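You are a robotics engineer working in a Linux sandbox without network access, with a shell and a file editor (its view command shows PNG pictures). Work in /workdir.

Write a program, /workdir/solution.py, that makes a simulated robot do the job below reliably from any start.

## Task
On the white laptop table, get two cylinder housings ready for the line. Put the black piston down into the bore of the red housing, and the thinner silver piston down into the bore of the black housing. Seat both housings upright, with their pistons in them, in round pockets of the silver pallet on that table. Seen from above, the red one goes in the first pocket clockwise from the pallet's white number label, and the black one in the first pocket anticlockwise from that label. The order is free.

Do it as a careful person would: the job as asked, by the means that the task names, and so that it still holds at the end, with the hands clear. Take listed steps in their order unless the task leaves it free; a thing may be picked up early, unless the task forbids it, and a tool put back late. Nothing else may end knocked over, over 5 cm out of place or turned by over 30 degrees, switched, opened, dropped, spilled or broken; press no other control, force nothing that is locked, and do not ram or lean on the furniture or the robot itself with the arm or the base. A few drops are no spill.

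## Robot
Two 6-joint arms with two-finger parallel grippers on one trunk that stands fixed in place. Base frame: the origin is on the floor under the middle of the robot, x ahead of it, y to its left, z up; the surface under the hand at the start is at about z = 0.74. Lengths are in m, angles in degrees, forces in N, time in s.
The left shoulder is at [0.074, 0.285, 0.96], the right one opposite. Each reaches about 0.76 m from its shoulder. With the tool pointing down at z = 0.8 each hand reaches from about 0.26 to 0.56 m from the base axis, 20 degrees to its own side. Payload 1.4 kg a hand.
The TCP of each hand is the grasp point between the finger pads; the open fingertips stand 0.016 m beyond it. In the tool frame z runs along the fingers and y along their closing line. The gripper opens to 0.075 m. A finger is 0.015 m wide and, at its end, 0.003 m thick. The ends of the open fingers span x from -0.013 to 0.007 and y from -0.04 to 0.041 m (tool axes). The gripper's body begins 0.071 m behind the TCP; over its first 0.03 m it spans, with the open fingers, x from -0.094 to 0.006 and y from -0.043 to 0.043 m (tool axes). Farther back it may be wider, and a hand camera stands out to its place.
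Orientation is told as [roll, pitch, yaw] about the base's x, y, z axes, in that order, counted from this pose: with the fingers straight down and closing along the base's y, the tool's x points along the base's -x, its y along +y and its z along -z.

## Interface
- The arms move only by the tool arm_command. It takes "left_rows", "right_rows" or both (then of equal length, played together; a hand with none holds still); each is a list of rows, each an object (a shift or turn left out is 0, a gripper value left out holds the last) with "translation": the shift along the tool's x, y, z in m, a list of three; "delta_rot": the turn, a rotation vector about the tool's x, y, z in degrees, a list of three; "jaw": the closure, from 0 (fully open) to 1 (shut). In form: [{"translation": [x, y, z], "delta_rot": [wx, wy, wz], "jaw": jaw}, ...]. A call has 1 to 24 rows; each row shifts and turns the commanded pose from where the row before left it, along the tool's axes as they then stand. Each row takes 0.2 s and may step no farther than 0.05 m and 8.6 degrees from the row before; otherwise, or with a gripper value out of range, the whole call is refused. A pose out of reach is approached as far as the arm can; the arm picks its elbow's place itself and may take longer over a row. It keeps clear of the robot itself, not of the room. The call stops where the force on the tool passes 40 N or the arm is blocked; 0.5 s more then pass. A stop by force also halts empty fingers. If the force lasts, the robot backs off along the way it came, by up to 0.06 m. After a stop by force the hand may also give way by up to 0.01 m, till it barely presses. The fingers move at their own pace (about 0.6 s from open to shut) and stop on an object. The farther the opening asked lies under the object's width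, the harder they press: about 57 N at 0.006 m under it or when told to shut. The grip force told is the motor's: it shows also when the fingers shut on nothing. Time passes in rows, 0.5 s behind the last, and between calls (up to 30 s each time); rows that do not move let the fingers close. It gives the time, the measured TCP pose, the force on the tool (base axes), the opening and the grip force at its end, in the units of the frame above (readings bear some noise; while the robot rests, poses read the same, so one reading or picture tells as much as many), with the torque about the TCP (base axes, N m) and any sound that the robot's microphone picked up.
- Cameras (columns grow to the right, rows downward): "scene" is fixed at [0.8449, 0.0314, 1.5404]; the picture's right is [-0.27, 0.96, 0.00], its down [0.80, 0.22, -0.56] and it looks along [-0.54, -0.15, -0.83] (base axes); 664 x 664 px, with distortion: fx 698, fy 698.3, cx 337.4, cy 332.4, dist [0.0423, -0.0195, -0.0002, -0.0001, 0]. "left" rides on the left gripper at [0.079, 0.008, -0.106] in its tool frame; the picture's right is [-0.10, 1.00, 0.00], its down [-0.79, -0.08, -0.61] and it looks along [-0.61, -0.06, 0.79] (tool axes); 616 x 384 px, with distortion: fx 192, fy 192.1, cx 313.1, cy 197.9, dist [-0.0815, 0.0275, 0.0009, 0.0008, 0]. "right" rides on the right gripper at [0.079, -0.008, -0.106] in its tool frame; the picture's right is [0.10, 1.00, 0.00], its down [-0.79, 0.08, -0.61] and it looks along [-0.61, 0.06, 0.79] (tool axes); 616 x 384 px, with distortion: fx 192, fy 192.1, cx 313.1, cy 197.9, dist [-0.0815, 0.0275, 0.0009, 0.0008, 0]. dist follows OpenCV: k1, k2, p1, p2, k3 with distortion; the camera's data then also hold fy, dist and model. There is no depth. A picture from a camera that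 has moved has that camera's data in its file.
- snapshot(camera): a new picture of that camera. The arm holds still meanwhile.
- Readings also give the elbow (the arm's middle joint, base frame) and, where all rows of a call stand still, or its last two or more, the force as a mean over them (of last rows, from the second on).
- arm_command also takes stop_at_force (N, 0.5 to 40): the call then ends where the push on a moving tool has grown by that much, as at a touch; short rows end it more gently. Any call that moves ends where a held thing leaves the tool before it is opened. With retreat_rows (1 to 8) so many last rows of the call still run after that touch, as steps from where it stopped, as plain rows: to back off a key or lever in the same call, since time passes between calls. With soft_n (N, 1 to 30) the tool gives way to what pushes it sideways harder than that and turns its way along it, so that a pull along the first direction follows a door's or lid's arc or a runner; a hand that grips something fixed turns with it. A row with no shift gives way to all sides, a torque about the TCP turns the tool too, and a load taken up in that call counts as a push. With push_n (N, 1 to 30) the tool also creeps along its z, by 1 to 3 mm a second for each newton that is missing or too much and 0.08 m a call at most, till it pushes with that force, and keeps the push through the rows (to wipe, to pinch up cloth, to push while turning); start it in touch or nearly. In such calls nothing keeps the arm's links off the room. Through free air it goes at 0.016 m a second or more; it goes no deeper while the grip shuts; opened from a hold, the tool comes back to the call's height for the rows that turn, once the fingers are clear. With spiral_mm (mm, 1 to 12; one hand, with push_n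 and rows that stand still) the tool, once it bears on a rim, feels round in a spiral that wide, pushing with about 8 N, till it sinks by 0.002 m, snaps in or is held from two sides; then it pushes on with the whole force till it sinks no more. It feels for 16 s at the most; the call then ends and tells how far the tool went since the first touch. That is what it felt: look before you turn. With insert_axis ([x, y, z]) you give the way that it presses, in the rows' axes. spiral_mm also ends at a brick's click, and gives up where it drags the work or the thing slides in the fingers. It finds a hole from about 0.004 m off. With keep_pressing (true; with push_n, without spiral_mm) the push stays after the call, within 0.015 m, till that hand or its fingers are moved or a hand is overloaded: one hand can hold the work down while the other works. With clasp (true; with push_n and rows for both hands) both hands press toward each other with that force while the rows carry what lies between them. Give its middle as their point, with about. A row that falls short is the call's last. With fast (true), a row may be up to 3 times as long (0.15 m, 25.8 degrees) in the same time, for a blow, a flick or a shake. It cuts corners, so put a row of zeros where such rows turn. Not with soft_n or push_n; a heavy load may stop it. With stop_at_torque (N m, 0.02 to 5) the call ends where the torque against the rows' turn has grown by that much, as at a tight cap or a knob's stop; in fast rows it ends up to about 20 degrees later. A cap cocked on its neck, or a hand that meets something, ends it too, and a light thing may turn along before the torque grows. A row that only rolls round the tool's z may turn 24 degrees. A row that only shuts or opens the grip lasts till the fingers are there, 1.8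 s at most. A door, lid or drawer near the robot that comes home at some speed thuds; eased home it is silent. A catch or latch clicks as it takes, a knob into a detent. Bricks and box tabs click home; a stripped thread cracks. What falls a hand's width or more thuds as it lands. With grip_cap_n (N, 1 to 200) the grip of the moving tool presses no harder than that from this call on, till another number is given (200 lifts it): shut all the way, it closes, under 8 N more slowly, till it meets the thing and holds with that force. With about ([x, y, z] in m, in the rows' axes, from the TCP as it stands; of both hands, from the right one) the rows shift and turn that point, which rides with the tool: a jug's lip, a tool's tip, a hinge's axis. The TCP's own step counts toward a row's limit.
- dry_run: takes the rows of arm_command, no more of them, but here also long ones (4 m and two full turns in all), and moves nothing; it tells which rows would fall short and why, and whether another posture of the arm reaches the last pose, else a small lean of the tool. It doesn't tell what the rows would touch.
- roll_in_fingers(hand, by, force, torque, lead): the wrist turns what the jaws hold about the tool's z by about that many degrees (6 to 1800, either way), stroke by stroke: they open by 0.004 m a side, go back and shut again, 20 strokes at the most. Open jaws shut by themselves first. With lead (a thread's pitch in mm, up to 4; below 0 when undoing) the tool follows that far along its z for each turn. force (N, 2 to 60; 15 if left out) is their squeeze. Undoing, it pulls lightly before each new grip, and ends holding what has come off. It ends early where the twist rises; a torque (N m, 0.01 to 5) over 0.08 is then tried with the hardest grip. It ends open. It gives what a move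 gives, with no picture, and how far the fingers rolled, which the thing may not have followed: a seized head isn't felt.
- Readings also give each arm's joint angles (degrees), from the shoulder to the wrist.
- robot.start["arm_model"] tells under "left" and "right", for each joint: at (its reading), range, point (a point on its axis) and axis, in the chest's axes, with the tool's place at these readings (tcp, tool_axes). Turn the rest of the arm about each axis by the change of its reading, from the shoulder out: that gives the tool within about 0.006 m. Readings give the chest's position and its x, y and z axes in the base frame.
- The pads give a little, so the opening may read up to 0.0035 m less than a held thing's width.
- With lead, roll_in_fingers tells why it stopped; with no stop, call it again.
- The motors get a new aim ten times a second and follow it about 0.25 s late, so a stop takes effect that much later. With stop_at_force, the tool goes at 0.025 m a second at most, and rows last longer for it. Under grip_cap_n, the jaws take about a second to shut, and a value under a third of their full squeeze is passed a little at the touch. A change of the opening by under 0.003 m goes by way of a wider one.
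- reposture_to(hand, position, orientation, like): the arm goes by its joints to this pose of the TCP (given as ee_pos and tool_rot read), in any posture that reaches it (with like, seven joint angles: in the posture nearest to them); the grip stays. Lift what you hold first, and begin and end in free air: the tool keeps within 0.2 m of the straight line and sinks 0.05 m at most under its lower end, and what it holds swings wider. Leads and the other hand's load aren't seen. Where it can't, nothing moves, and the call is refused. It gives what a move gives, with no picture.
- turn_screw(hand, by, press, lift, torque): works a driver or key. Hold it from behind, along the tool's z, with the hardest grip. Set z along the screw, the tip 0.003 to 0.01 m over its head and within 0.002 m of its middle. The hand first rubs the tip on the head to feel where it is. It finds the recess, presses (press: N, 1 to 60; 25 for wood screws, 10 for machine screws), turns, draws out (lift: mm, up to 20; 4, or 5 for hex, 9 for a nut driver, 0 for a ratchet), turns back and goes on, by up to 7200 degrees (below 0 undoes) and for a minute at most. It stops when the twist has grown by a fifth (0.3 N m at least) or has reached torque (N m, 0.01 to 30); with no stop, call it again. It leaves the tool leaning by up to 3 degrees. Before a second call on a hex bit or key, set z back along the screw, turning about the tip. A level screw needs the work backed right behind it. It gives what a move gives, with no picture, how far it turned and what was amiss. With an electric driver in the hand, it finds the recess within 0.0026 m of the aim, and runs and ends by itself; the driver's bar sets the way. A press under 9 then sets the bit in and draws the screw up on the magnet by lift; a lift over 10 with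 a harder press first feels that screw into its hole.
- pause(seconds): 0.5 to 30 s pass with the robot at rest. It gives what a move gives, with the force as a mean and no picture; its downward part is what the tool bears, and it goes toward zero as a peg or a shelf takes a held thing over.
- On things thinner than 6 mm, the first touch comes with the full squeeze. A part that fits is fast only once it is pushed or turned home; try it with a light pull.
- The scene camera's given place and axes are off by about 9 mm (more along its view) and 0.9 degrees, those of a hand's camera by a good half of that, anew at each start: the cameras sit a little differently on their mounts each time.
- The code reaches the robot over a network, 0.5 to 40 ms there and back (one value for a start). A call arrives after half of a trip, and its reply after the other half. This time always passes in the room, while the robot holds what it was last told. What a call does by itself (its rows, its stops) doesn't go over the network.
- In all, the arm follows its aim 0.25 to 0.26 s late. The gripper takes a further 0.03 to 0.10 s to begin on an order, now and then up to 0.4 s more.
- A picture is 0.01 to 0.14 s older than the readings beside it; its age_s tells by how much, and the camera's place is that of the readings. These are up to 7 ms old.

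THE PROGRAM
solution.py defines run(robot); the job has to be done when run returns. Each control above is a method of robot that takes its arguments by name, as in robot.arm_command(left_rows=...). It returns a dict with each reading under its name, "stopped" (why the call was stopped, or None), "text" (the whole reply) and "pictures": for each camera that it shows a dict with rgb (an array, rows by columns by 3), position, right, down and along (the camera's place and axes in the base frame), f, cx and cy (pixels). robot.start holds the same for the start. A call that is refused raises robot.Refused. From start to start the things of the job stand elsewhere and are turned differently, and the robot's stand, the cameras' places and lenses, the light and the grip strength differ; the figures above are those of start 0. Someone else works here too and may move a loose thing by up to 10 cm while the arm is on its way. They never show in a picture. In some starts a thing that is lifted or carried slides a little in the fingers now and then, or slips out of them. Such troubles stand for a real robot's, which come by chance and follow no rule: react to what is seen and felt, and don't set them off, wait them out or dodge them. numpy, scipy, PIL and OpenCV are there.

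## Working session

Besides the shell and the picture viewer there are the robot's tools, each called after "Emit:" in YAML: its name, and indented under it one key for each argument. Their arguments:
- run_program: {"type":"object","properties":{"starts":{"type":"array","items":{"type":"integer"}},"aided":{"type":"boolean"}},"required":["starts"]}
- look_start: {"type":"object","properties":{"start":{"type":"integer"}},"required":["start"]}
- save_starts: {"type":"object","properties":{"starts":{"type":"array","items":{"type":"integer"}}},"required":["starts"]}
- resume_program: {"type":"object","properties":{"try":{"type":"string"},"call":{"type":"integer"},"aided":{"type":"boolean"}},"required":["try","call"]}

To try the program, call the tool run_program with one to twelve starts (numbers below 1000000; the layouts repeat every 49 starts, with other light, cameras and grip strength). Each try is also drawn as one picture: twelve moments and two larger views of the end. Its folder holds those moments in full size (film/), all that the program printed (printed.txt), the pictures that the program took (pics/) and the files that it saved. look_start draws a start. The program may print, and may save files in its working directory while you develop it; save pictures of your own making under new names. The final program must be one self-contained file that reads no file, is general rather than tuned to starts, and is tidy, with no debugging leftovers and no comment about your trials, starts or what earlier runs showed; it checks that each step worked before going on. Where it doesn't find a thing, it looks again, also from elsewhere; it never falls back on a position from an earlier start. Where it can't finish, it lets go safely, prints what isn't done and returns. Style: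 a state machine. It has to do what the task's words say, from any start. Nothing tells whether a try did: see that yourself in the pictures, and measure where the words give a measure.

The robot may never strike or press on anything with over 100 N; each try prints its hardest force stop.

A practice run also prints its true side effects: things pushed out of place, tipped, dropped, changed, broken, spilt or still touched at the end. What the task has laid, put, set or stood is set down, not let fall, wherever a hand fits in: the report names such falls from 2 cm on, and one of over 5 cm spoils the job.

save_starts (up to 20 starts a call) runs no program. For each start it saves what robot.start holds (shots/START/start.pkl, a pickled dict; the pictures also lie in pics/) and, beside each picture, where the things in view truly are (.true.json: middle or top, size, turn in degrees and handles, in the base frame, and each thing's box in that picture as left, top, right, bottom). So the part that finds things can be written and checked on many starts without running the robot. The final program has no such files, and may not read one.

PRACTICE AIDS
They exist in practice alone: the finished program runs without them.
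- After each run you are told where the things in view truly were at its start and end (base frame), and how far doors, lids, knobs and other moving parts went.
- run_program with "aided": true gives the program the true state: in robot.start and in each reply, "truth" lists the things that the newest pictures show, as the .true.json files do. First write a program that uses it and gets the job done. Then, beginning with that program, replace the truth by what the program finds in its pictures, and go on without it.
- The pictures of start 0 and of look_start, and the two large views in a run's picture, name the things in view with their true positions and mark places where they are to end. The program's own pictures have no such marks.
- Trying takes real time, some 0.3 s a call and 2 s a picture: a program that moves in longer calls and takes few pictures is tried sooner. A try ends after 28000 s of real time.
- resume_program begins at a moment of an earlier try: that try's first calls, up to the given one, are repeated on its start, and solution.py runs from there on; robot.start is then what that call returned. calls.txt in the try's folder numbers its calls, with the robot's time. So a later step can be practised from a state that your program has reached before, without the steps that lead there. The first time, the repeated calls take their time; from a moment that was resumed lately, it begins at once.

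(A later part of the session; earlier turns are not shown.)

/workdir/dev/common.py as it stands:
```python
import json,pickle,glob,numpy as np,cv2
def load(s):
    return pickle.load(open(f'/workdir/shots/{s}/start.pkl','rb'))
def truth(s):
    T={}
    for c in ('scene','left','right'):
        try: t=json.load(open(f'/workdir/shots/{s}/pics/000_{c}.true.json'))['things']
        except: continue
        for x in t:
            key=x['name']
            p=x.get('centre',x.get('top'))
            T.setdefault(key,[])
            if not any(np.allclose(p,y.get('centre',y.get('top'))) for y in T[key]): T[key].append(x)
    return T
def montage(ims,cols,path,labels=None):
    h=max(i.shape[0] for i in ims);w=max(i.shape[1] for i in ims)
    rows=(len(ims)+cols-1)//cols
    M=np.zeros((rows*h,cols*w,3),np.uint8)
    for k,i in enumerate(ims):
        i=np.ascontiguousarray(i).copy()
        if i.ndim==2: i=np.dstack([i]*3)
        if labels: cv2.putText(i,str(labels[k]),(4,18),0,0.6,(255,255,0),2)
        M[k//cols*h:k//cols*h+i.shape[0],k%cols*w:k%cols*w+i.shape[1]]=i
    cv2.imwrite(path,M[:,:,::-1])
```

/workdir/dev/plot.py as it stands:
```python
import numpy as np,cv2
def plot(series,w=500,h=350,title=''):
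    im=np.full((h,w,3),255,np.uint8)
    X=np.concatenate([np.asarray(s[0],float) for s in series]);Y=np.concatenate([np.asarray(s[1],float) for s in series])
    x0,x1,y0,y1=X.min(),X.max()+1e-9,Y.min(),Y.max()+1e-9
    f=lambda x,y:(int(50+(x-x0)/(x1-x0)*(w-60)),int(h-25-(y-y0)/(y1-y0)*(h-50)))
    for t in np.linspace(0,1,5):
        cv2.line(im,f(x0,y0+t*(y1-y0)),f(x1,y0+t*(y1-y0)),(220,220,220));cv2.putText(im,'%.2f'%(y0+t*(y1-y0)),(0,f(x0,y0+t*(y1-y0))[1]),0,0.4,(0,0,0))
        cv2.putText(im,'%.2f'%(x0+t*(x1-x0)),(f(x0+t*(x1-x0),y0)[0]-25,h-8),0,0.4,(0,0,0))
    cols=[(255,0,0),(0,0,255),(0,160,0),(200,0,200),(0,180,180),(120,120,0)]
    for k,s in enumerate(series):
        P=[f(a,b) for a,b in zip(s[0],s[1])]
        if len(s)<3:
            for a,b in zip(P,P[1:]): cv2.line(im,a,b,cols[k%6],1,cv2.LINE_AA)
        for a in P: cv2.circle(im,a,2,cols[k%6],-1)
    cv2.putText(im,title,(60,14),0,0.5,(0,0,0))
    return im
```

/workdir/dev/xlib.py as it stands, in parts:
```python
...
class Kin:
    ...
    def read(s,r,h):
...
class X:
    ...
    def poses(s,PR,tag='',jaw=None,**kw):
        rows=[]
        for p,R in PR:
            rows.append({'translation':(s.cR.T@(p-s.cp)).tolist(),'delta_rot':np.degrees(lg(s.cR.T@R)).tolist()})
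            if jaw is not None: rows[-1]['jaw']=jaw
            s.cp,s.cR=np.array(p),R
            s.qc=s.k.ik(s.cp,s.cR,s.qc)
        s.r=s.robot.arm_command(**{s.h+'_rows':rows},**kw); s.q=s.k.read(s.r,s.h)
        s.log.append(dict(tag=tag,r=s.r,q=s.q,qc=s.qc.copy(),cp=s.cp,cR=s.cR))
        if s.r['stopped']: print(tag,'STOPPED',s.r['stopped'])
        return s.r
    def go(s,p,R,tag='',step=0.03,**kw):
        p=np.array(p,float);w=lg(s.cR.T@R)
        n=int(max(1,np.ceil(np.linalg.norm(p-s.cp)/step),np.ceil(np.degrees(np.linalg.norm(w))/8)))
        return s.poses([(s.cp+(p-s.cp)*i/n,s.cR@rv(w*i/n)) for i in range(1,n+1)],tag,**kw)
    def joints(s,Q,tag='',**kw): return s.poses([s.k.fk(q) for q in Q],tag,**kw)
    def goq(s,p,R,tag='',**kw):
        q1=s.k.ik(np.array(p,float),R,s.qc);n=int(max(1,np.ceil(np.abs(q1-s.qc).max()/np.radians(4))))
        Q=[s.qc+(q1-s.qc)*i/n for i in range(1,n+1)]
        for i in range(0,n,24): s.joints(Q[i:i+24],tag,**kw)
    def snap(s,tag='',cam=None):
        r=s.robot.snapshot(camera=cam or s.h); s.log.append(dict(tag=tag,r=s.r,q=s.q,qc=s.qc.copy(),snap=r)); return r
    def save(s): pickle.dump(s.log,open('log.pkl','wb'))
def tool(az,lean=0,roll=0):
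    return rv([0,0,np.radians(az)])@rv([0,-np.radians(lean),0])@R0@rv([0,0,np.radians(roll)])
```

```bash
cd /workdir/dev; cat > lay.py <<'E'
from common import *
np.set_printoptions(precision=3,suppress=True)
def C(x): return np.array(x.get('centre',x.get('top')))
pk=[]
names=set()
for s in range(49):
    T=truth(s); names|=set(T)
    if 'laptop lid' not in T: print(s,'no lid');continue
    lid=T['laptop lid'][0]; a=np.array(lid['axis'])[:2]; a/=np.linalg.norm(a); n=np.array([a[1],-a[0]]); e=np.array(lid['pivot'])[:2]+0.185*a
    o=[]
    for nm in ('small piston','small-bore housing','large-bore housing','large piston'):
        d=C(T[nm][0])[:2]-e; o.append('%4.0f,%4.0f'%(d@a*1000,d@n*1000))
    P=[C(T[nm][0])[:2] for nm in ('small piston','small-bore housing','large-bore housing','large piston')]+[C(x)[:2] for x in T['large-bore housing'][1:]]
    D=np.linalg.norm(np.array(P)[:,None]-np.array(P)[None],axis=2)+np.eye(len(P))
    print(s,'lid',lid['now'],'end',e,'|'.join(o),'near',(D.min(1)*1000).astype(int)[:4])
    if 'carrier pallet' in T:
        p=T['carrier pallet'][0];y=np.radians(p['yaw']);R=np.array([[np.cos(y),np.sin(y)],[-np.sin(y),np.cos(y)]])
        pk.append(np.r_[R@(C(T['second pocket of pallet 04'][0])-C(p))[:2],R@(C(T['fourth pocket of pallet 04'][0])-C(p))[:2]])
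print(np.mean(pk,0)*1000,np.std(pk,0)*1000,names)
E
python3 lay.py
```

```text
0 lid 125.1 end [ 0.408 -0.409]   77, -23| 172,-106| 153, -35| 299,  39 near [ 76  73  73 163]
1 lid 125.1 end [ 0.408 -0.339]  114, -30| 177,-159| 206,  42| 346, -51 near [100 143 117 167]
2 lid 125.1 end [ 0.444 -0.374]  142,  42| 155,-122| 188,  19| 179, -40 near [51 86 51 59]
3 lid 125.1 end [ 0.444 -0.374]   97,  64| 123,  15| 232,  43| 354,  27 near [ 47  54 111 123]
4 lid 125.1 end [ 0.479 -0.409]  154,  22| 102, -57| 232,  40| 289,  27 near [80 94 57 57]
5 lid 125.2 end [ 0.479 -0.409]  -31,  41| 187,-192| 112,  -8| 316, -39 near [ 84 199  83 200]
6 lid 125.1 end [ 0.408 -0.409]   40,  -5|  61, -79| 140, -50| 351,   4 near [ 56  76  84 217]
7 lid 125.1 end [ 0.479 -0.339]   67, -25| 124,   0| 274,  38| 246, -24 near [62 62 68 68]
8 lid 125.1 end [ 0.444 -0.374]   15, 101| 135,-146| 164,  23| 387, -20 near [ 63 171 115 226]
9 lid 125.1 end [ 0.444 -0.374]  136, -50| 151,-291| 160,  39| 237, -11 near [ 91 241  91  91]
10 lid 125.1 end [ 0.444 -0.374]  162, -24| 178,-148| 112, -35| 278,  46 near [ 51 125  51 134]
11 lid 125.1 end [ 0.479 -0.339]  102, -50| 216,-158| 207,  49| 301,  46 near [110 157  94  94]
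12 lid 125.1 end [ 0.479 -0.409]  176, -69| 185,-221| 118,  13| 222,   9 near [ 90 152  75  90]
13 lid 125.1 end [ 0.444 -0.445]  110,  31| 123, -21| 172,  52| 315, -15 near [ 52  52  65 158]
14 lid 125.1 end [ 0.479 -0.409]   30, -59| 191,-139| 270,  32| 178,  68 near [111 179  98  98]
15 lid 125.1 end [ 0.479 -0.339]   59, 109|  72,-216| 217,  37| 169, -68 near [ 59 177 114 114]
16 lid 125.1 end [ 0.444 -0.445]  118, -45| 175,-120| 265, -53| 222,  17 near [94 94 81 81]
17 lid 125.1 end [ 0.444 -0.374]   -7,  55|  95, -73| 120, -12| 175,  66 near [58 66 66 95]
18 lid 125.1 end [ 0.408 -0.409]   33,   1|  81,-140| 252,  22| 308, -12 near [ 53 149  65  65]
19 lid 125.1 end [ 0.515 -0.374]   74,  -5| 176,  13| 155, -58| 320, -61 near [ 58  73  73 161]
20 lid 125.1 end [ 0.408 -0.339]   62,   2| 152,-152| 285,  18| 159,  57 near [ 48 178 131 106]
21 lid 125.1 end [ 0.444 -0.374]   94, -41|  60,-103| 214,  50| 305,  41 near [70 70 90 90]
22 lid 125.1 end [ 0.408 -0.409]   71, -20|  82,-140| 137,   6| 298, -74 near [ 70 121  70 179]
23 lid 125.1 end [ 0.444 -0.374]   47, -10| 197,-143| 179, -34| 341,   3 near [ 59 110 110 166]
24 lid 125.1 end [ 0.479 -0.409]  100, -26| 149,  24| 163, -56| 382, -26 near [ 70  70  70 220]
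25 lid 125.1 end [ 0.408 -0.339]   54, -64| 103,-212| 141, -48| 314,  37 near [ 88 155  88 193]
26 lid 125.1 end [ 0.408 -0.339]  151,  34| 200,-133| 189, -67| 235, -42 near [99 67 52 52]
27 lid 125.1 end [ 0.444 -0.445]  126,  -2| 122,-146| 237,  35| 163, -72 near [ 79  85 116  79]
28 lid 125.1 end [ 0.444 -0.374]  114,  -4| 212,-111| 166, -15| 257,   3 near [ 53 106  53  92]
29 lid 125.1 end [ 0.479 -0.409]   86,   7| 140,  42| 234,  36| 290, -13 near [54 64 74 74]
30 lid 125.1 end [ 0.479 -0.339]  133,  23| 145, -89| 193,  -1| 248,  -3 near [ 64 100  55  55]
31 lid 125.2 end [ 0.479 -0.409]   79, -45| 188,-182| 172,  40| 383,  18 near [ 99 174 119 212]
32 lid 125.1 end [ 0.515 -0.374]   73, -13| 117,-123| 116,  54| 114, -13 near [ 41 110  64  41]
33 lid 125.1 end [ 0.408 -0.339]  158,  27| 139,-131| 234, -47| 355, -22 near [106 127 106 122]
34 lid 125.1 end [ 0.444 -0.445]  147, -67| 116,-168| 200,  16| 123,  -7 near [ 64 105  81  64]
35 lid 125.1 end [ 0.479 -0.409]   90, -37| 116,-142| 149, -47| 140,  44 near [ 59 100  59  87]
36 lid 125.1 end [ 0.479 -0.409]  124, -22|  73,-168| 191,   7| 266, -28 near [ 73 154  73  83]
37 lid 125.1 end [ 0.373 -0.374]   53,   1|  78,-138| 130,  49| 270,  40 near [ 48 140  78 140]
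38 no lid
39 lid 125.1 end [ 0.408 -0.409]  131,  10| 102,-167| 216, -47| 320,  44 near [ 88 165 102 138]
40 lid 125.1 end [ 0.444 -0.374]  180,  13| 121,  51| 299, -37| 172,  69 near [ 56  53 129  53]
41 lid 125.1 end [ 0.479 -0.339]  135, -62| 123,-116| 170,   9| 269,  35 near [ 55  55  79 101]
42 lid 125.1 end [ 0.479 -0.339]   -3,  63| 114,  38| 277, -53| 371, -37 near [57 61 95 95]
43 lid 125.1 end [ 0.479 -0.409]  -20,  78|  97,-134| 159,  -8| 251,  26 near [ 77 140  98  98]
44 lid 125.1 end [ 0.408 -0.339]   50,  96| 134,-156| 291, -13| 152,  50 near [ 46 206 152  99]
45 lid 125.1 end [ 0.479 -0.409]  134,  16| 169,-122|  95, -62| 226,   9 near [86 94 86 91]
46 lid 125.1 end [ 0.479 -0.409]  -20,  80|  75,-231| 151,  45| 299,  16 near [ 78 281  99 150]
47 lid 125.1 end [ 0.408 -0.339]  -31,  77| 210,-138| 295,  19| 342, -51 near [ 88 158  84  84]
48 lid 125.1 end [ 0.444 -0.374]  129, -61| 195,  -9| 294,  16| 389,  -8 near [84 84 97 97]
[ 34.152  54.978  33.968 -56.074] [0.484 0.44  0.386 0.409] {'second pocket of pallet 04', 'network plug', 'laptop', 'fourth pocket of pallet 04', 'emergency stop', 'paper sheet', 'small-bore housing', 'air shut-off valve', 'teaching pin', 'large piston', 'network plug tab', 'small piston', 'housing black', 'housing red', 'charging lead', 'network lead', 'charging plug', 'large-bore housing', 'carrier pallet', 'air pressure knob', 'main switch', 'laptop lid'}
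```

```bash
cd /workdir
python3 - <<'E'
s=open('/workdir/dev/xlib.py').read()
s=s.replace("""        if s.r['stopped']: print(tag,'STOPPED',s.r['stopped'])
""","""        if s.r['stopped']: print(tag,'STOPPED',s.r['stopped'])
        for l in s.r['text'].split('\\n'):
            if 'out of reach' in l: print(tag,l)
""")
s+='''
def park(robot,h):
    y=X(robot,h);q=y.qc.copy();q1=np.radians([-25,-10,110,60,90,0])
    n=int(np.ceil(np.abs(q1-q).max()/np.radians(5)))
    y.joints([q+(q1-q)*i/n for i in range(1,n+1)],'park')
def azim(p): return np.degrees(np.arctan2(p[1]+.3,p[0]-.06))
def thing(robot,name):
    for t in robot.start['truth']:
        if t['name']==name: return np.array(t.get('centre',t.get('top')))
'''
open('/workdir/dev/xlib.py','w').write(s)
E
cat dev/xlib.py > solution.py; cat >> solution.py <<'E'
def run(robot):
    park(robot,'left')
    x=X(robot)
    pal=thing(robot,'carrier pallet')
    def lean_for(p): return float(np.clip((np.hypot(p[0]-.06,p[1]+.3)-0.44)*230,0,45))
    for dz,lean,roll,dr in ((.16,0,0,0),(.10,20,0,0),(.06,0,0,.03),(.08,0,50,0),(.08,0,-50,0),(.07,35,0,.06)):
        a=np.radians(azim(pal));p=pal+[dr*np.cos(a),dr*np.sin(a),dz]
        x.goq(p,tool(azim(p),max(lean,lean_for(p)),roll),'pal'); x.snap('pal')
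    p=thing(robot,'fourth pocket of pallet 04')+[0,0,0.05]
    x.go(p,tool(azim(p),lean_for(p)),'pal'); x.snap('pal')
    q0=x.qc.copy();rng=np.random.default_rng(0)
    back=np.radians([1.5,-1.5,-2,2.5,1.5,2])
    for mode in 'ABC':
        for k in range(6):
            q=q0+np.radians(rng.uniform(-.2,.2,6))
            if mode=='A': Q=[q+back,q+back,q]
            if mode=='B': Q=[q+back,q+back,q+back*.66,q+back*.33,q]
            if mode=='C': Q=[q+np.radians([.8,1.3,1,1,.8,1])*(-1)**i*(1-i/10) for i in range(11)]
            x.joints(Q,'rep'+mode)
        x.snap('pal')
    x.go(x.cp+[0,0,0.04],x.cR)
    for n in ('small-bore housing','large-bore housing','large piston','small piston'):
        p=thing(robot,n);R=tool(azim(p),lean_for(p))
        x.goq(p-R[:,2]*0.08,R);x.snap(n)
        x.go(p-R[:,2]*0.02+[0,0,0.018],R);x.snap(n)
        x.go(p-R[:,2]*0.09,R)
    x.save()
E
```

```text
(no output)
```

Emit:
run_program:
  starts: [2,10,26,35]
  aided: true

```text
start 2: the program ran to its end; ended at 74 s after 57 calls; force stops 0; side effects: none; picture: runs/007_start2/film.png
truly, at the start (base frame, m): large piston middle [0.548, -0.223, 0.752], turned -164.0 degrees; housing red top [0.595, -0.26, 0.743], turned -135.0 degrees; small piston middle [0.577, -0.308, 0.752], turned -83.0 degrees; housing black top [0.474, -0.179, 0.743], turned 41.0 degrees; large-bore housing middle [0.595, -0.26, 0.752], turned -145.0 degrees; fourth pocket of pallet 04 top [0.374, -0.008, 0.777], turned 136.0 degrees; small-bore housing middle [0.474, -0.179, 0.752], turned 135.0 degrees; second pocket of pallet 04 top [0.296, -0.088, 0.777], turned 136.0 degrees; network plug tab middle [0.344, -0.25, 0.765], turned to -0.0 degrees (shut 0.0, open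 18.0); network plug middle [0.344, -0.25, 0.754], turned -137.0 degrees; carrier pallet middle [0.359, -0.072, 0.76], turned 136.0 degrees; laptop middle [0.228, -0.413, 0.752], turned -137.0 degrees; laptop lid middle [0.358, -0.553, 0.869], turned to 125.1 degrees (shut 0.0, open 135.0); large-bore housing middle [0.516, -0.375, 0.752], turned 135.0 degrees; network lead middle [0.514, -0.081, 0.745]
truly, at the end (base frame, m): large piston middle [0.548, -0.223, 0.752], turned -164.0 degrees; housing red top [0.595, -0.26, 0.743], turned -135.0 degrees; small piston middle [0.577, -0.308, 0.752], turned -83.0 degrees; housing black top [0.474, -0.179, 0.743], turned 41.0 degrees; large-bore housing middle [0.595, -0.26, 0.752], turned -145.0 degrees; fourth pocket of pallet 04 top [0.374, -0.008, 0.777], turned 136.0 degrees; small-bore housing middle [0.474, -0.179, 0.752], turned 135.0 degrees; second pocket of pallet 04 top [0.296, -0.088, 0.777], turned 136.0 degrees; large-bore housing middle [0.516, -0.375, 0.752], turned 135.0 degrees; network plug tab middle [0.344, -0.25, 0.765], turned to -0.0 degrees (shut 0.0, open 18.0); paper sheet middle [0.757, -0.335, 0.74]; network plug middle [0.344, -0.25, 0.754], turned -137.0 degrees; network lead middle [0.514, -0.081, 0.745]; carrier pallet middle [0.359, -0.072, 0.76], turned 136.0 degrees; laptop lid middle [0.358, -0.553, 0.869], turned to 125.1 degrees (shut 0.0, open 135.0); laptop middle [0.228, -0.413, 0.752], turned -137.0 degrees
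truly, parts that move: network plug tab turns from 0 (shut) to 18 (open) degrees: -0 at the start, -0 to -0 on the way, -0 at the end; laptop lid turns from 0 (shut) to 135 (open) degrees: 125.1 at the start, 125.1 to 125.1 on the way, 125.1 at the end; air pressure knob turns from 0 (shut) to 240 (open) degrees: 180 at the start, 180 to 180 on the way, 180 at the end

start 10: the program ran to its end; ended at 77 s after 57 calls; force stops 0; side effects: none; picture: runs/007_start10/film.png
truly, at the start (base frame, m): large piston middle [0.679, -0.218, 0.752], turned 138.0 degrees; housing red top [0.503, -0.272, 0.743], turned 166.0 degrees; small piston middle [0.547, -0.246, 0.752], turned -133.0 degrees; housing black top [0.474, -0.144, 0.743], turned 92.0 degrees; large-bore housing middle [0.503, -0.272, 0.752], turned 156.0 degrees; fourth pocket of pallet 04 top [0.35, 0.072, 0.777], turned -156.0 degrees; small-bore housing middle [0.474, -0.144, 0.752], turned -174.0 degrees; second pocket of pallet 04 top [0.396, -0.029, 0.777], turned -156.0 degrees; carrier pallet middle [0.404, 0.035, 0.76], turned -156.0 degrees; network plug tab middle [0.344, -0.25, 0.765], turned to -0.0 degrees (shut 0.0, open 18.0); network plug middle [0.344, -0.25, 0.754], turned -137.0 degrees; laptop middle [0.228, -0.413, 0.752], turned -137.0 degrees; network lead middle [0.514, -0.081, 0.745]; laptop lid middle [0.358, -0.553, 0.869], turned to 125.1 degrees (shut 0.0, open 135.0); large-bore housing middle [0.516, -0.375, 0.752], turned 135.0 degrees
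truly, at the end (base frame, m): large piston middle [0.679, -0.218, 0.752], turned 138.0 degrees; housing red top [0.503, -0.272, 0.743], turned 166.0 degrees; small piston middle [0.598, -0.241, 0.752], turned -130.0 degrees; housing black top [0.474, -0.144, 0.743], turned 92.0 degrees; large-bore housing middle [0.503, -0.272, 0.752], turned 156.0 degrees; fourth pocket of pallet 04 top [0.35, 0.072, 0.777], turned -156.0 degrees; small-bore housing middle [0.474, -0.144, 0.752], turned -174.0 degrees; second pocket of pallet 04 top [0.396, -0.029, 0.777], turned -156.0 degrees; large-bore housing middle [0.516, -0.375, 0.752], turned 135.0 degrees; network lead middle [0.514, -0.081, 0.745]; network plug tab middle [0.344, -0.25, 0.765], turned to -0.0 degrees (shut 0.0, open 18.0); network plug middle [0.344, -0.25, 0.754], turned -137.0 degrees; paper sheet middle [0.757, -0.335, 0.74]; carrier pallet middle [0.404, 0.035, 0.76], turned -156.0 degrees; laptop middle [0.228, -0.413, 0.752], turned -137.0 degrees; laptop lid middle [0.358, -0.553, 0.869], turned to 125.1 degrees (shut 0.0, open 135.0)
truly, parts that move: network plug tab turns from 0 (shut) to 18 (open) degrees: -0 at the start, -0 to -0 on the way, -0 at the end; laptop lid turns from 0 (shut) to 135 (open) degrees: 125.1 at the start, 125.1 to 125.1 on the way, 125.1 at the end; air pressure knob turns from 0 (shut) to 240 (open) degrees: 180 at the start, 180 to 180 on the way, 180 at the end

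start 26: the program ran to its end; ended at 72 s after 57 calls; force stops 0; side effects: none; picture: runs/007_start26/film.png
truly, at the start (base frame, m): large piston middle [0.552, -0.148, 0.752], turned -54.0 degrees; housing red top [0.501, -0.161, 0.743], turned 58.0 degrees; small piston middle [0.542, -0.261, 0.752], turned 71.0 degrees; housing black top [0.464, -0.105, 0.743], turned -106.0 degrees; large-bore housing middle [0.501, -0.161, 0.752], turned 48.0 degrees; fourth pocket of pallet 04 top [0.366, 0.121, 0.777], turned 130.0 degrees; small-bore housing middle [0.464, -0.105, 0.752], turned -12.0 degrees; second pocket of pallet 04 top [0.281, 0.05, 0.777], turned 130.0 degrees; carrier pallet middle [0.345, 0.059, 0.76], turned 130.0 degrees; network plug tab middle [0.308, -0.215, 0.765], turned to -0.0 degrees (shut 0.0, open 18.0); network plug middle [0.309, -0.214, 0.754], turned -137.0 degrees; network lead middle [0.479, -0.046, 0.745]; laptop middle [0.192, -0.378, 0.752], turned -137.0 degrees; large-bore housing middle [0.481, -0.339, 0.752], turned 135.0 degrees; laptop lid middle [0.323, -0.518, 0.869], turned to 125.1 degrees (shut 0.0, open 135.0); air pressure knob middle [0.751, 0.126, 0.943], turned to 180.0 degrees (shut 0.0, open 240.0)
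truly, at the end (base frame, m): large piston middle [0.552, -0.148, 0.752], turned -54.0 degrees; housing red top [0.501, -0.161, 0.743], turned 58.0 degrees; small piston middle [0.542, -0.261, 0.752], turned 71.0 degrees; housing black top [0.464, -0.105, 0.743], turned -106.0 degrees; large-bore housing middle [0.501, -0.161, 0.752], turned 48.0 degrees; fourth pocket of pallet 04 top [0.366, 0.121, 0.777], turned 130.0 degrees; small-bore housing middle [0.464, -0.105, 0.752], turned -12.0 degrees; second pocket of pallet 04 top [0.281, 0.05, 0.777], turned 130.0 degrees; large-bore housing middle [0.481, -0.339, 0.752], turned 135.0 degrees; paper sheet middle [0.721, -0.3, 0.74]; network plug tab middle [0.308, -0.215, 0.765], turned to -0.0 degrees (shut 0.0, open 18.0); network plug middle [0.309, -0.214, 0.754], turned -137.0 degrees; network lead middle [0.479, -0.046, 0.745]; laptop lid middle [0.323, -0.518, 0.869], turned to 125.1 degrees (shut 0.0, open 135.0); laptop middle [0.192, -0.378, 0.752], turned -137.0 degrees; carrier pallet middle [0.345, 0.059, 0.76], turned 130.0 degrees
truly, parts that move: network plug tab turns from 0 (shut) to 18 (open) degrees: -0 at the start, -0 to -0 on the way, -0 at the end; laptop lid turns from 0 (shut) to 135 (open) degrees: 125.1 at the start, 125.1 to 125.1 on the way, 125.1 at the end; air pressure knob turns from 0 (shut) to 240 (open) degrees: 180 at the start, 180 to 180 on the way, 180 at the end

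start 35: the program ran to its end; ended at 77 s after 57 calls; force stops 0; side effects: none; picture: runs/007_start35/film.png
truly, at the start (base frame, m): large piston middle [0.612, -0.346, 0.752], turned -111.0 degrees; housing red top [0.557, -0.273, 0.743], turned -88.0 degrees; small piston middle [0.52, -0.32, 0.752], turned 149.0 degrees; housing black top [0.468, -0.226, 0.743], turned -126.0 degrees; large-bore housing middle [0.557, -0.273, 0.752], turned -98.0 degrees; fourth pocket of pallet 04 top [0.393, 0.02, 0.777], turned 174.0 degrees; small-bore housing middle [0.468, -0.226, 0.752], turned -32.0 degrees; second pocket of pallet 04 top [0.382, -0.091, 0.777], turned 174.0 degrees; network plug tab middle [0.379, -0.285, 0.765], turned to -0.0 degrees (shut 0.0, open 18.0); network plug middle [0.379, -0.285, 0.754], turned -137.0 degrees; laptop middle [0.263, -0.448, 0.752], turned -137.0 degrees; carrier pallet middle [0.421, -0.04, 0.76], turned 174.0 degrees; laptop lid middle [0.394, -0.588, 0.869], turned to 125.1 degrees (shut 0.0, open 135.0); large-bore housing middle [0.552, -0.41, 0.752], turned 135.0 degrees; network lead middle [0.549, -0.116, 0.745]
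truly, at the end (base frame, m): large piston middle [0.612, -0.346, 0.752], turned -111.0 degrees; housing red top [0.557, -0.273, 0.743], turned -88.0 degrees; small piston middle [0.52, -0.32, 0.752], turned 149.0 degrees; housing black top [0.468, -0.226, 0.743], turned -126.0 degrees; large-bore housing middle [0.557, -0.273, 0.752], turned -98.0 degrees; fourth pocket of pallet 04 top [0.393, 0.02, 0.777], turned 174.0 degrees; small-bore housing middle [0.468, -0.226, 0.752], turned -32.0 degrees; second pocket of pallet 04 top [0.382, -0.091, 0.777], turned 174.0 degrees; large-bore housing middle [0.552, -0.41, 0.752], turned 135.0 degrees; network plug tab middle [0.379, -0.285, 0.765], turned to -0.0 degrees (shut 0.0, open 18.0); network plug middle [0.379, -0.285, 0.754], turned -137.0 degrees; network lead middle [0.549, -0.116, 0.745]; laptop middle [0.263, -0.448, 0.752], turned -137.0 degrees; laptop lid middle [0.394, -0.588, 0.869], turned to 125.1 degrees (shut 0.0, open 135.0); paper sheet middle [0.792, -0.371, 0.74]; carrier pallet middle [0.421, -0.04, 0.76], turned 174.0 degrees
truly, parts that move: network plug tab turns from 0 (shut) to 18 (open) degrees: -0 at the start, -0 to -0 on the way, -0 at the end; laptop lid turns from 0 (shut) to 135 (open) degrees: 125.1 at the start, 125.1 to 125.1 on the way, 125.1 at the end; air pressure knob turns from 0 (shut) to 240 (open) degrees: 180 at the start, 180 to 180 on the way, 180 at the end
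```

```bash
cd /workdir/dev; python3 -c "
from common import *;from xlib import *
np.set_printoptions(precision=2)
for s in (2,10,26,35):
    L=pickle.load(open(f'../runs/007_start{s}/log.pkl','rb'))
    for m in 'ABC':
        E=[e for e in L if e['tag']=='rep'+m]
        d=np.degrees([e['q']-e['qc'] for e in E]); p=np.array([e['r']['right_ee_pos']-e['cp'] for e in E])*1000
        print(s,m,d.mean(0),d.std(0),p.mean(0),p.std(0))
ims=[]
for s in (2,35):
    L=pickle.load(open(f'../runs/007_start{s}/log.pkl','rb'))
    S=[e for e in L if 'snap' in e]
    for i in (6,11,13,15,17):
        ims.append(cv2.resize(S[i]['snap']['pictures']['right']['rgb'][85:215,255:385],None,fx=3,fy=3,interpolation=cv2.INTER_CUBIC))
montage(ims,5,'../pics/a.png')
"
```

```text
2 A [ 0.27 -0.68 -0.16 -0.05  0.26  0.3 ] [0.05 0.08 0.31 0.2  0.12 0.16] [0.85 2.84 5.39] [0.7  0.87 1.16]
2 B [ 0.22 -0.61  0.02  0.01  0.3   0.46] [0.07 0.16 0.32 0.15 0.14 0.1 ] [0.15 1.69 4.29] [0.95 0.79 1.84]
2 C [ 0.03  0.14  0.11 -0.12  0.06 -0.03] [0.09 0.28 0.41 0.31 0.03 0.08] [-0.33 -0.27 -1.5 ] [0.32 0.9  1.32]
10 A [ 0.36 -0.83 -0.04  0.07  0.1   0.08] [0.1  0.1  0.53 0.52 0.09 0.15] [-1.11  3.07  6.73] [0.66 0.7  2.53]
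10 B [ 0.29 -0.79  0.21 -0.23  0.37  0.19] [0.09 0.16 0.4  0.2  0.18 0.16] [-0.09  2.29  5.34] [0.55 1.32 1.47]
10 C [-0.01 -0.17  0.32 -0.18  0.   -0.07] [0.08 0.27 0.42 0.34 0.07 0.1 ] [-0.19 -0.45 -0.02] [0.82 0.67 2.42]
26 A [ 0.22 -0.5  -0.18  0.07  0.18  0.08] [0.11 0.21 0.46 0.37 0.22 0.09] [-0.26  2.33  5.3 ] [0.7  1.16 1.93]
26 B [ 0.19 -0.68 -0.12  0.06  0.32  0.22] [0.06 0.15 0.36 0.29 0.09 0.13] [0.31 2.09 6.46] [0.77 0.93 1.91]
26 C [ 0.02  0.28 -0.06  0.05 -0.07 -0.12] [0.11 0.1  0.23 0.19 0.06 0.07] [-0.55 -0.32 -2.21] [0.72 0.86 1.16]
35 A [ 0.37 -0.42 -0.34  0.09  0.15  0.27] [0.09 0.13 0.47 0.24 0.05 0.16] [-0.29  3.57  4.65] [1.68 1.07 1.92]
35 B [ 0.19 -0.56 -0.02 -0.1   0.39  0.33] [0.11 0.11 0.68 0.42 0.14 0.1 ] [0.83 1.72 4.4 ] [0.95 1.54 2.64]
35 C [ 0.06  0.07 -0.05  0.19  0.07  0.05] [0.06 0.3  0.38 0.2  0.06 0.1 ] [-0.76 -0.24 -0.24] [0.46 0.74 1.57]
```

View /workdir/pics/a.png

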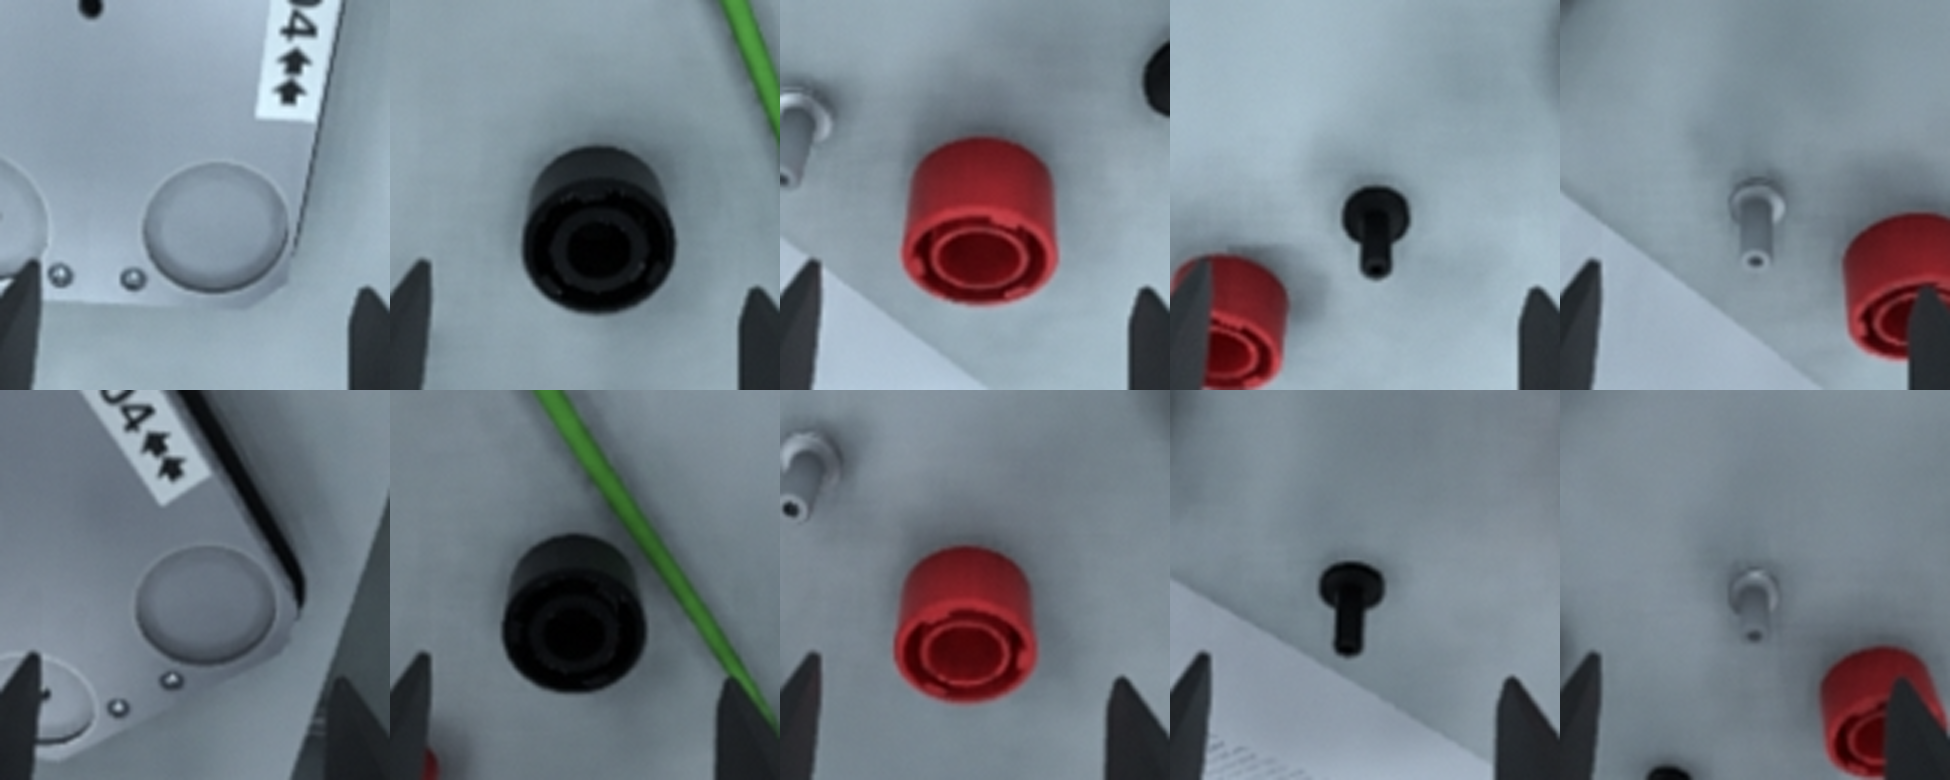

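```bash
cd /workdir/dev; cat > cam.py <<'E'
import numpy as np,cv2
class Cam:
    def __init__(s,p):
        s.rgb=p['rgb'];s.t=np.array(p['position'],float)
        R=np.array([p['right'],p['down'],p['along']]).T;u,_,v=np.linalg.svd(R);s.R=u@v
        s.f=np.array([p['f'],p['fy']]);s.c=np.array([p['cx'],p['cy']]);s.d=np.array(p['dist'])
    def proj(s,P):
        return s.projc((np.asarray(P)-s.t)@s.R)
    def projc(s,X):
        x=X[...,0]/X[...,2];y=X[...,1]/X[...,2];r2=x*x+y*y;k1,k2,p1,p2,k3=s.d
        g=1+r2*(k1+r2*(k2+r2*k3))
        return np.stack([x*g+2*p1*x*y+p2*(r2+2*x*x),y*g+p1*(r2+2*y*y)+2*p2*x*y],-1)*s.f+s.c
    def ortho(s,o,ex,ey,xs,ys,img=None):
        P=np.asarray(o)+xs[None,:,None]*ex+ys[:,None,None]*ey
        uv=s.proj(P).astype(np.float32)
        return cv2.remap(s.rgb if img is None else img,uv[...,0],uv[...,1],cv2.INTER_CUBIC)
E
cat > palavg.py <<'E'
from common import *;from cam import *
xs=np.arange(-200,201)*0.0005
def feat(g):
    g=np.log(g.astype(np.float32).mean(2)+10); return g-cv2.GaussianBlur(g,(0,0),10)
I=[]
for s in range(60):
    T=truth(s)
    if 'carrier pallet' not in T: continue
    p=T['carrier pallet'][0];y=np.radians(p['yaw']);c=Cam(load(s)['pictures']['scene'])
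    I.append(c.ortho([*p['centre'][:2],0.781],np.array([np.cos(y),np.sin(y),0]),np.array([-np.sin(y),np.cos(y),0]),xs,-xs))
ref=feat(I[0]);mask=np.zeros((401,401),np.uint8);mask[45:356,95:306]=1
for it in range(3):
    W=[];O=[]
    for im in I:
        f=feat(im);r=cv2.matchTemplate(f,ref[45:356,95:306],cv2.TM_CCOEFF_NORMED);_,_,_,l=cv2.minMaxLoc(r)
        M=np.float32([[1,0,l[0]],[0,1,l[1]]])
        try: cc,M=cv2.findTransformECC(ref[45:356,95:306].copy(),f,M,cv2.MOTION_AFFINE,(3,50,1e-5),None,3)
        except: continue
        M=np.vstack([M,[0,0,1]])@np.array([[1,0,-95],[0,1,-45],[0,0,1]]);W.append(M);O.append(im)
    Wm=np.linalg.inv(np.mean(W,0))
    O=[cv2.warpAffine(im.astype(np.float32),(M@Wm)[:2],(401,401),flags=cv2.INTER_CUBIC|cv2.WARP_INVERSE_MAP) for im,M in zip(O,W)]
    O=[o/o[150:250,150:250].mean()*150 for o in O]
    A=np.mean(O,0);ref=feat(A)
np.save('palavg.npy',A)
A=cv2.resize(np.clip(A,0,255).astype(np.uint8),None,fx=2,fy=2,interpolation=cv2.INTER_CUBIC)
for k in range(-100,101,20):
    u=int(400.5+k*4);cv2.line(A,(u,0),(u,10),(255,0,0));cv2.putText(A,str(k),(u-10,24),0,0.4,(255,0,0));cv2.line(A,(0,u),(10,u),(255,0,0));cv2.putText(A,str(-k),(12,u+4),0,0.4,(255,0,0))
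# laptop
B=[]
for s in range(60):
    T=truth(s)
    if 'laptop' not in T: continue
    p=T['laptop'][0];y=np.radians(p['yaw']);c=Cam(load(s)['pictures']['scene'])
    x2=np.arange(-400,402)*0.00075
    o=c.ortho([*p['centre'][:2],0.764],np.array([np.cos(y),np.sin(y),0]),np.array([-np.sin(y),np.cos(y),0]),x2,-x2).astype(np.float32)
    o[o.sum(2)==0]=np.nan;B.append(o)
B=np.nan_to_num(np.nanmedian(B,0));B=(255*(B/255)**0.7).astype(np.uint8)
montage([A,B],2,'../pics/a.png')
E
python3 palavg.py 2>/dev/null
```

```text
(no output)
```

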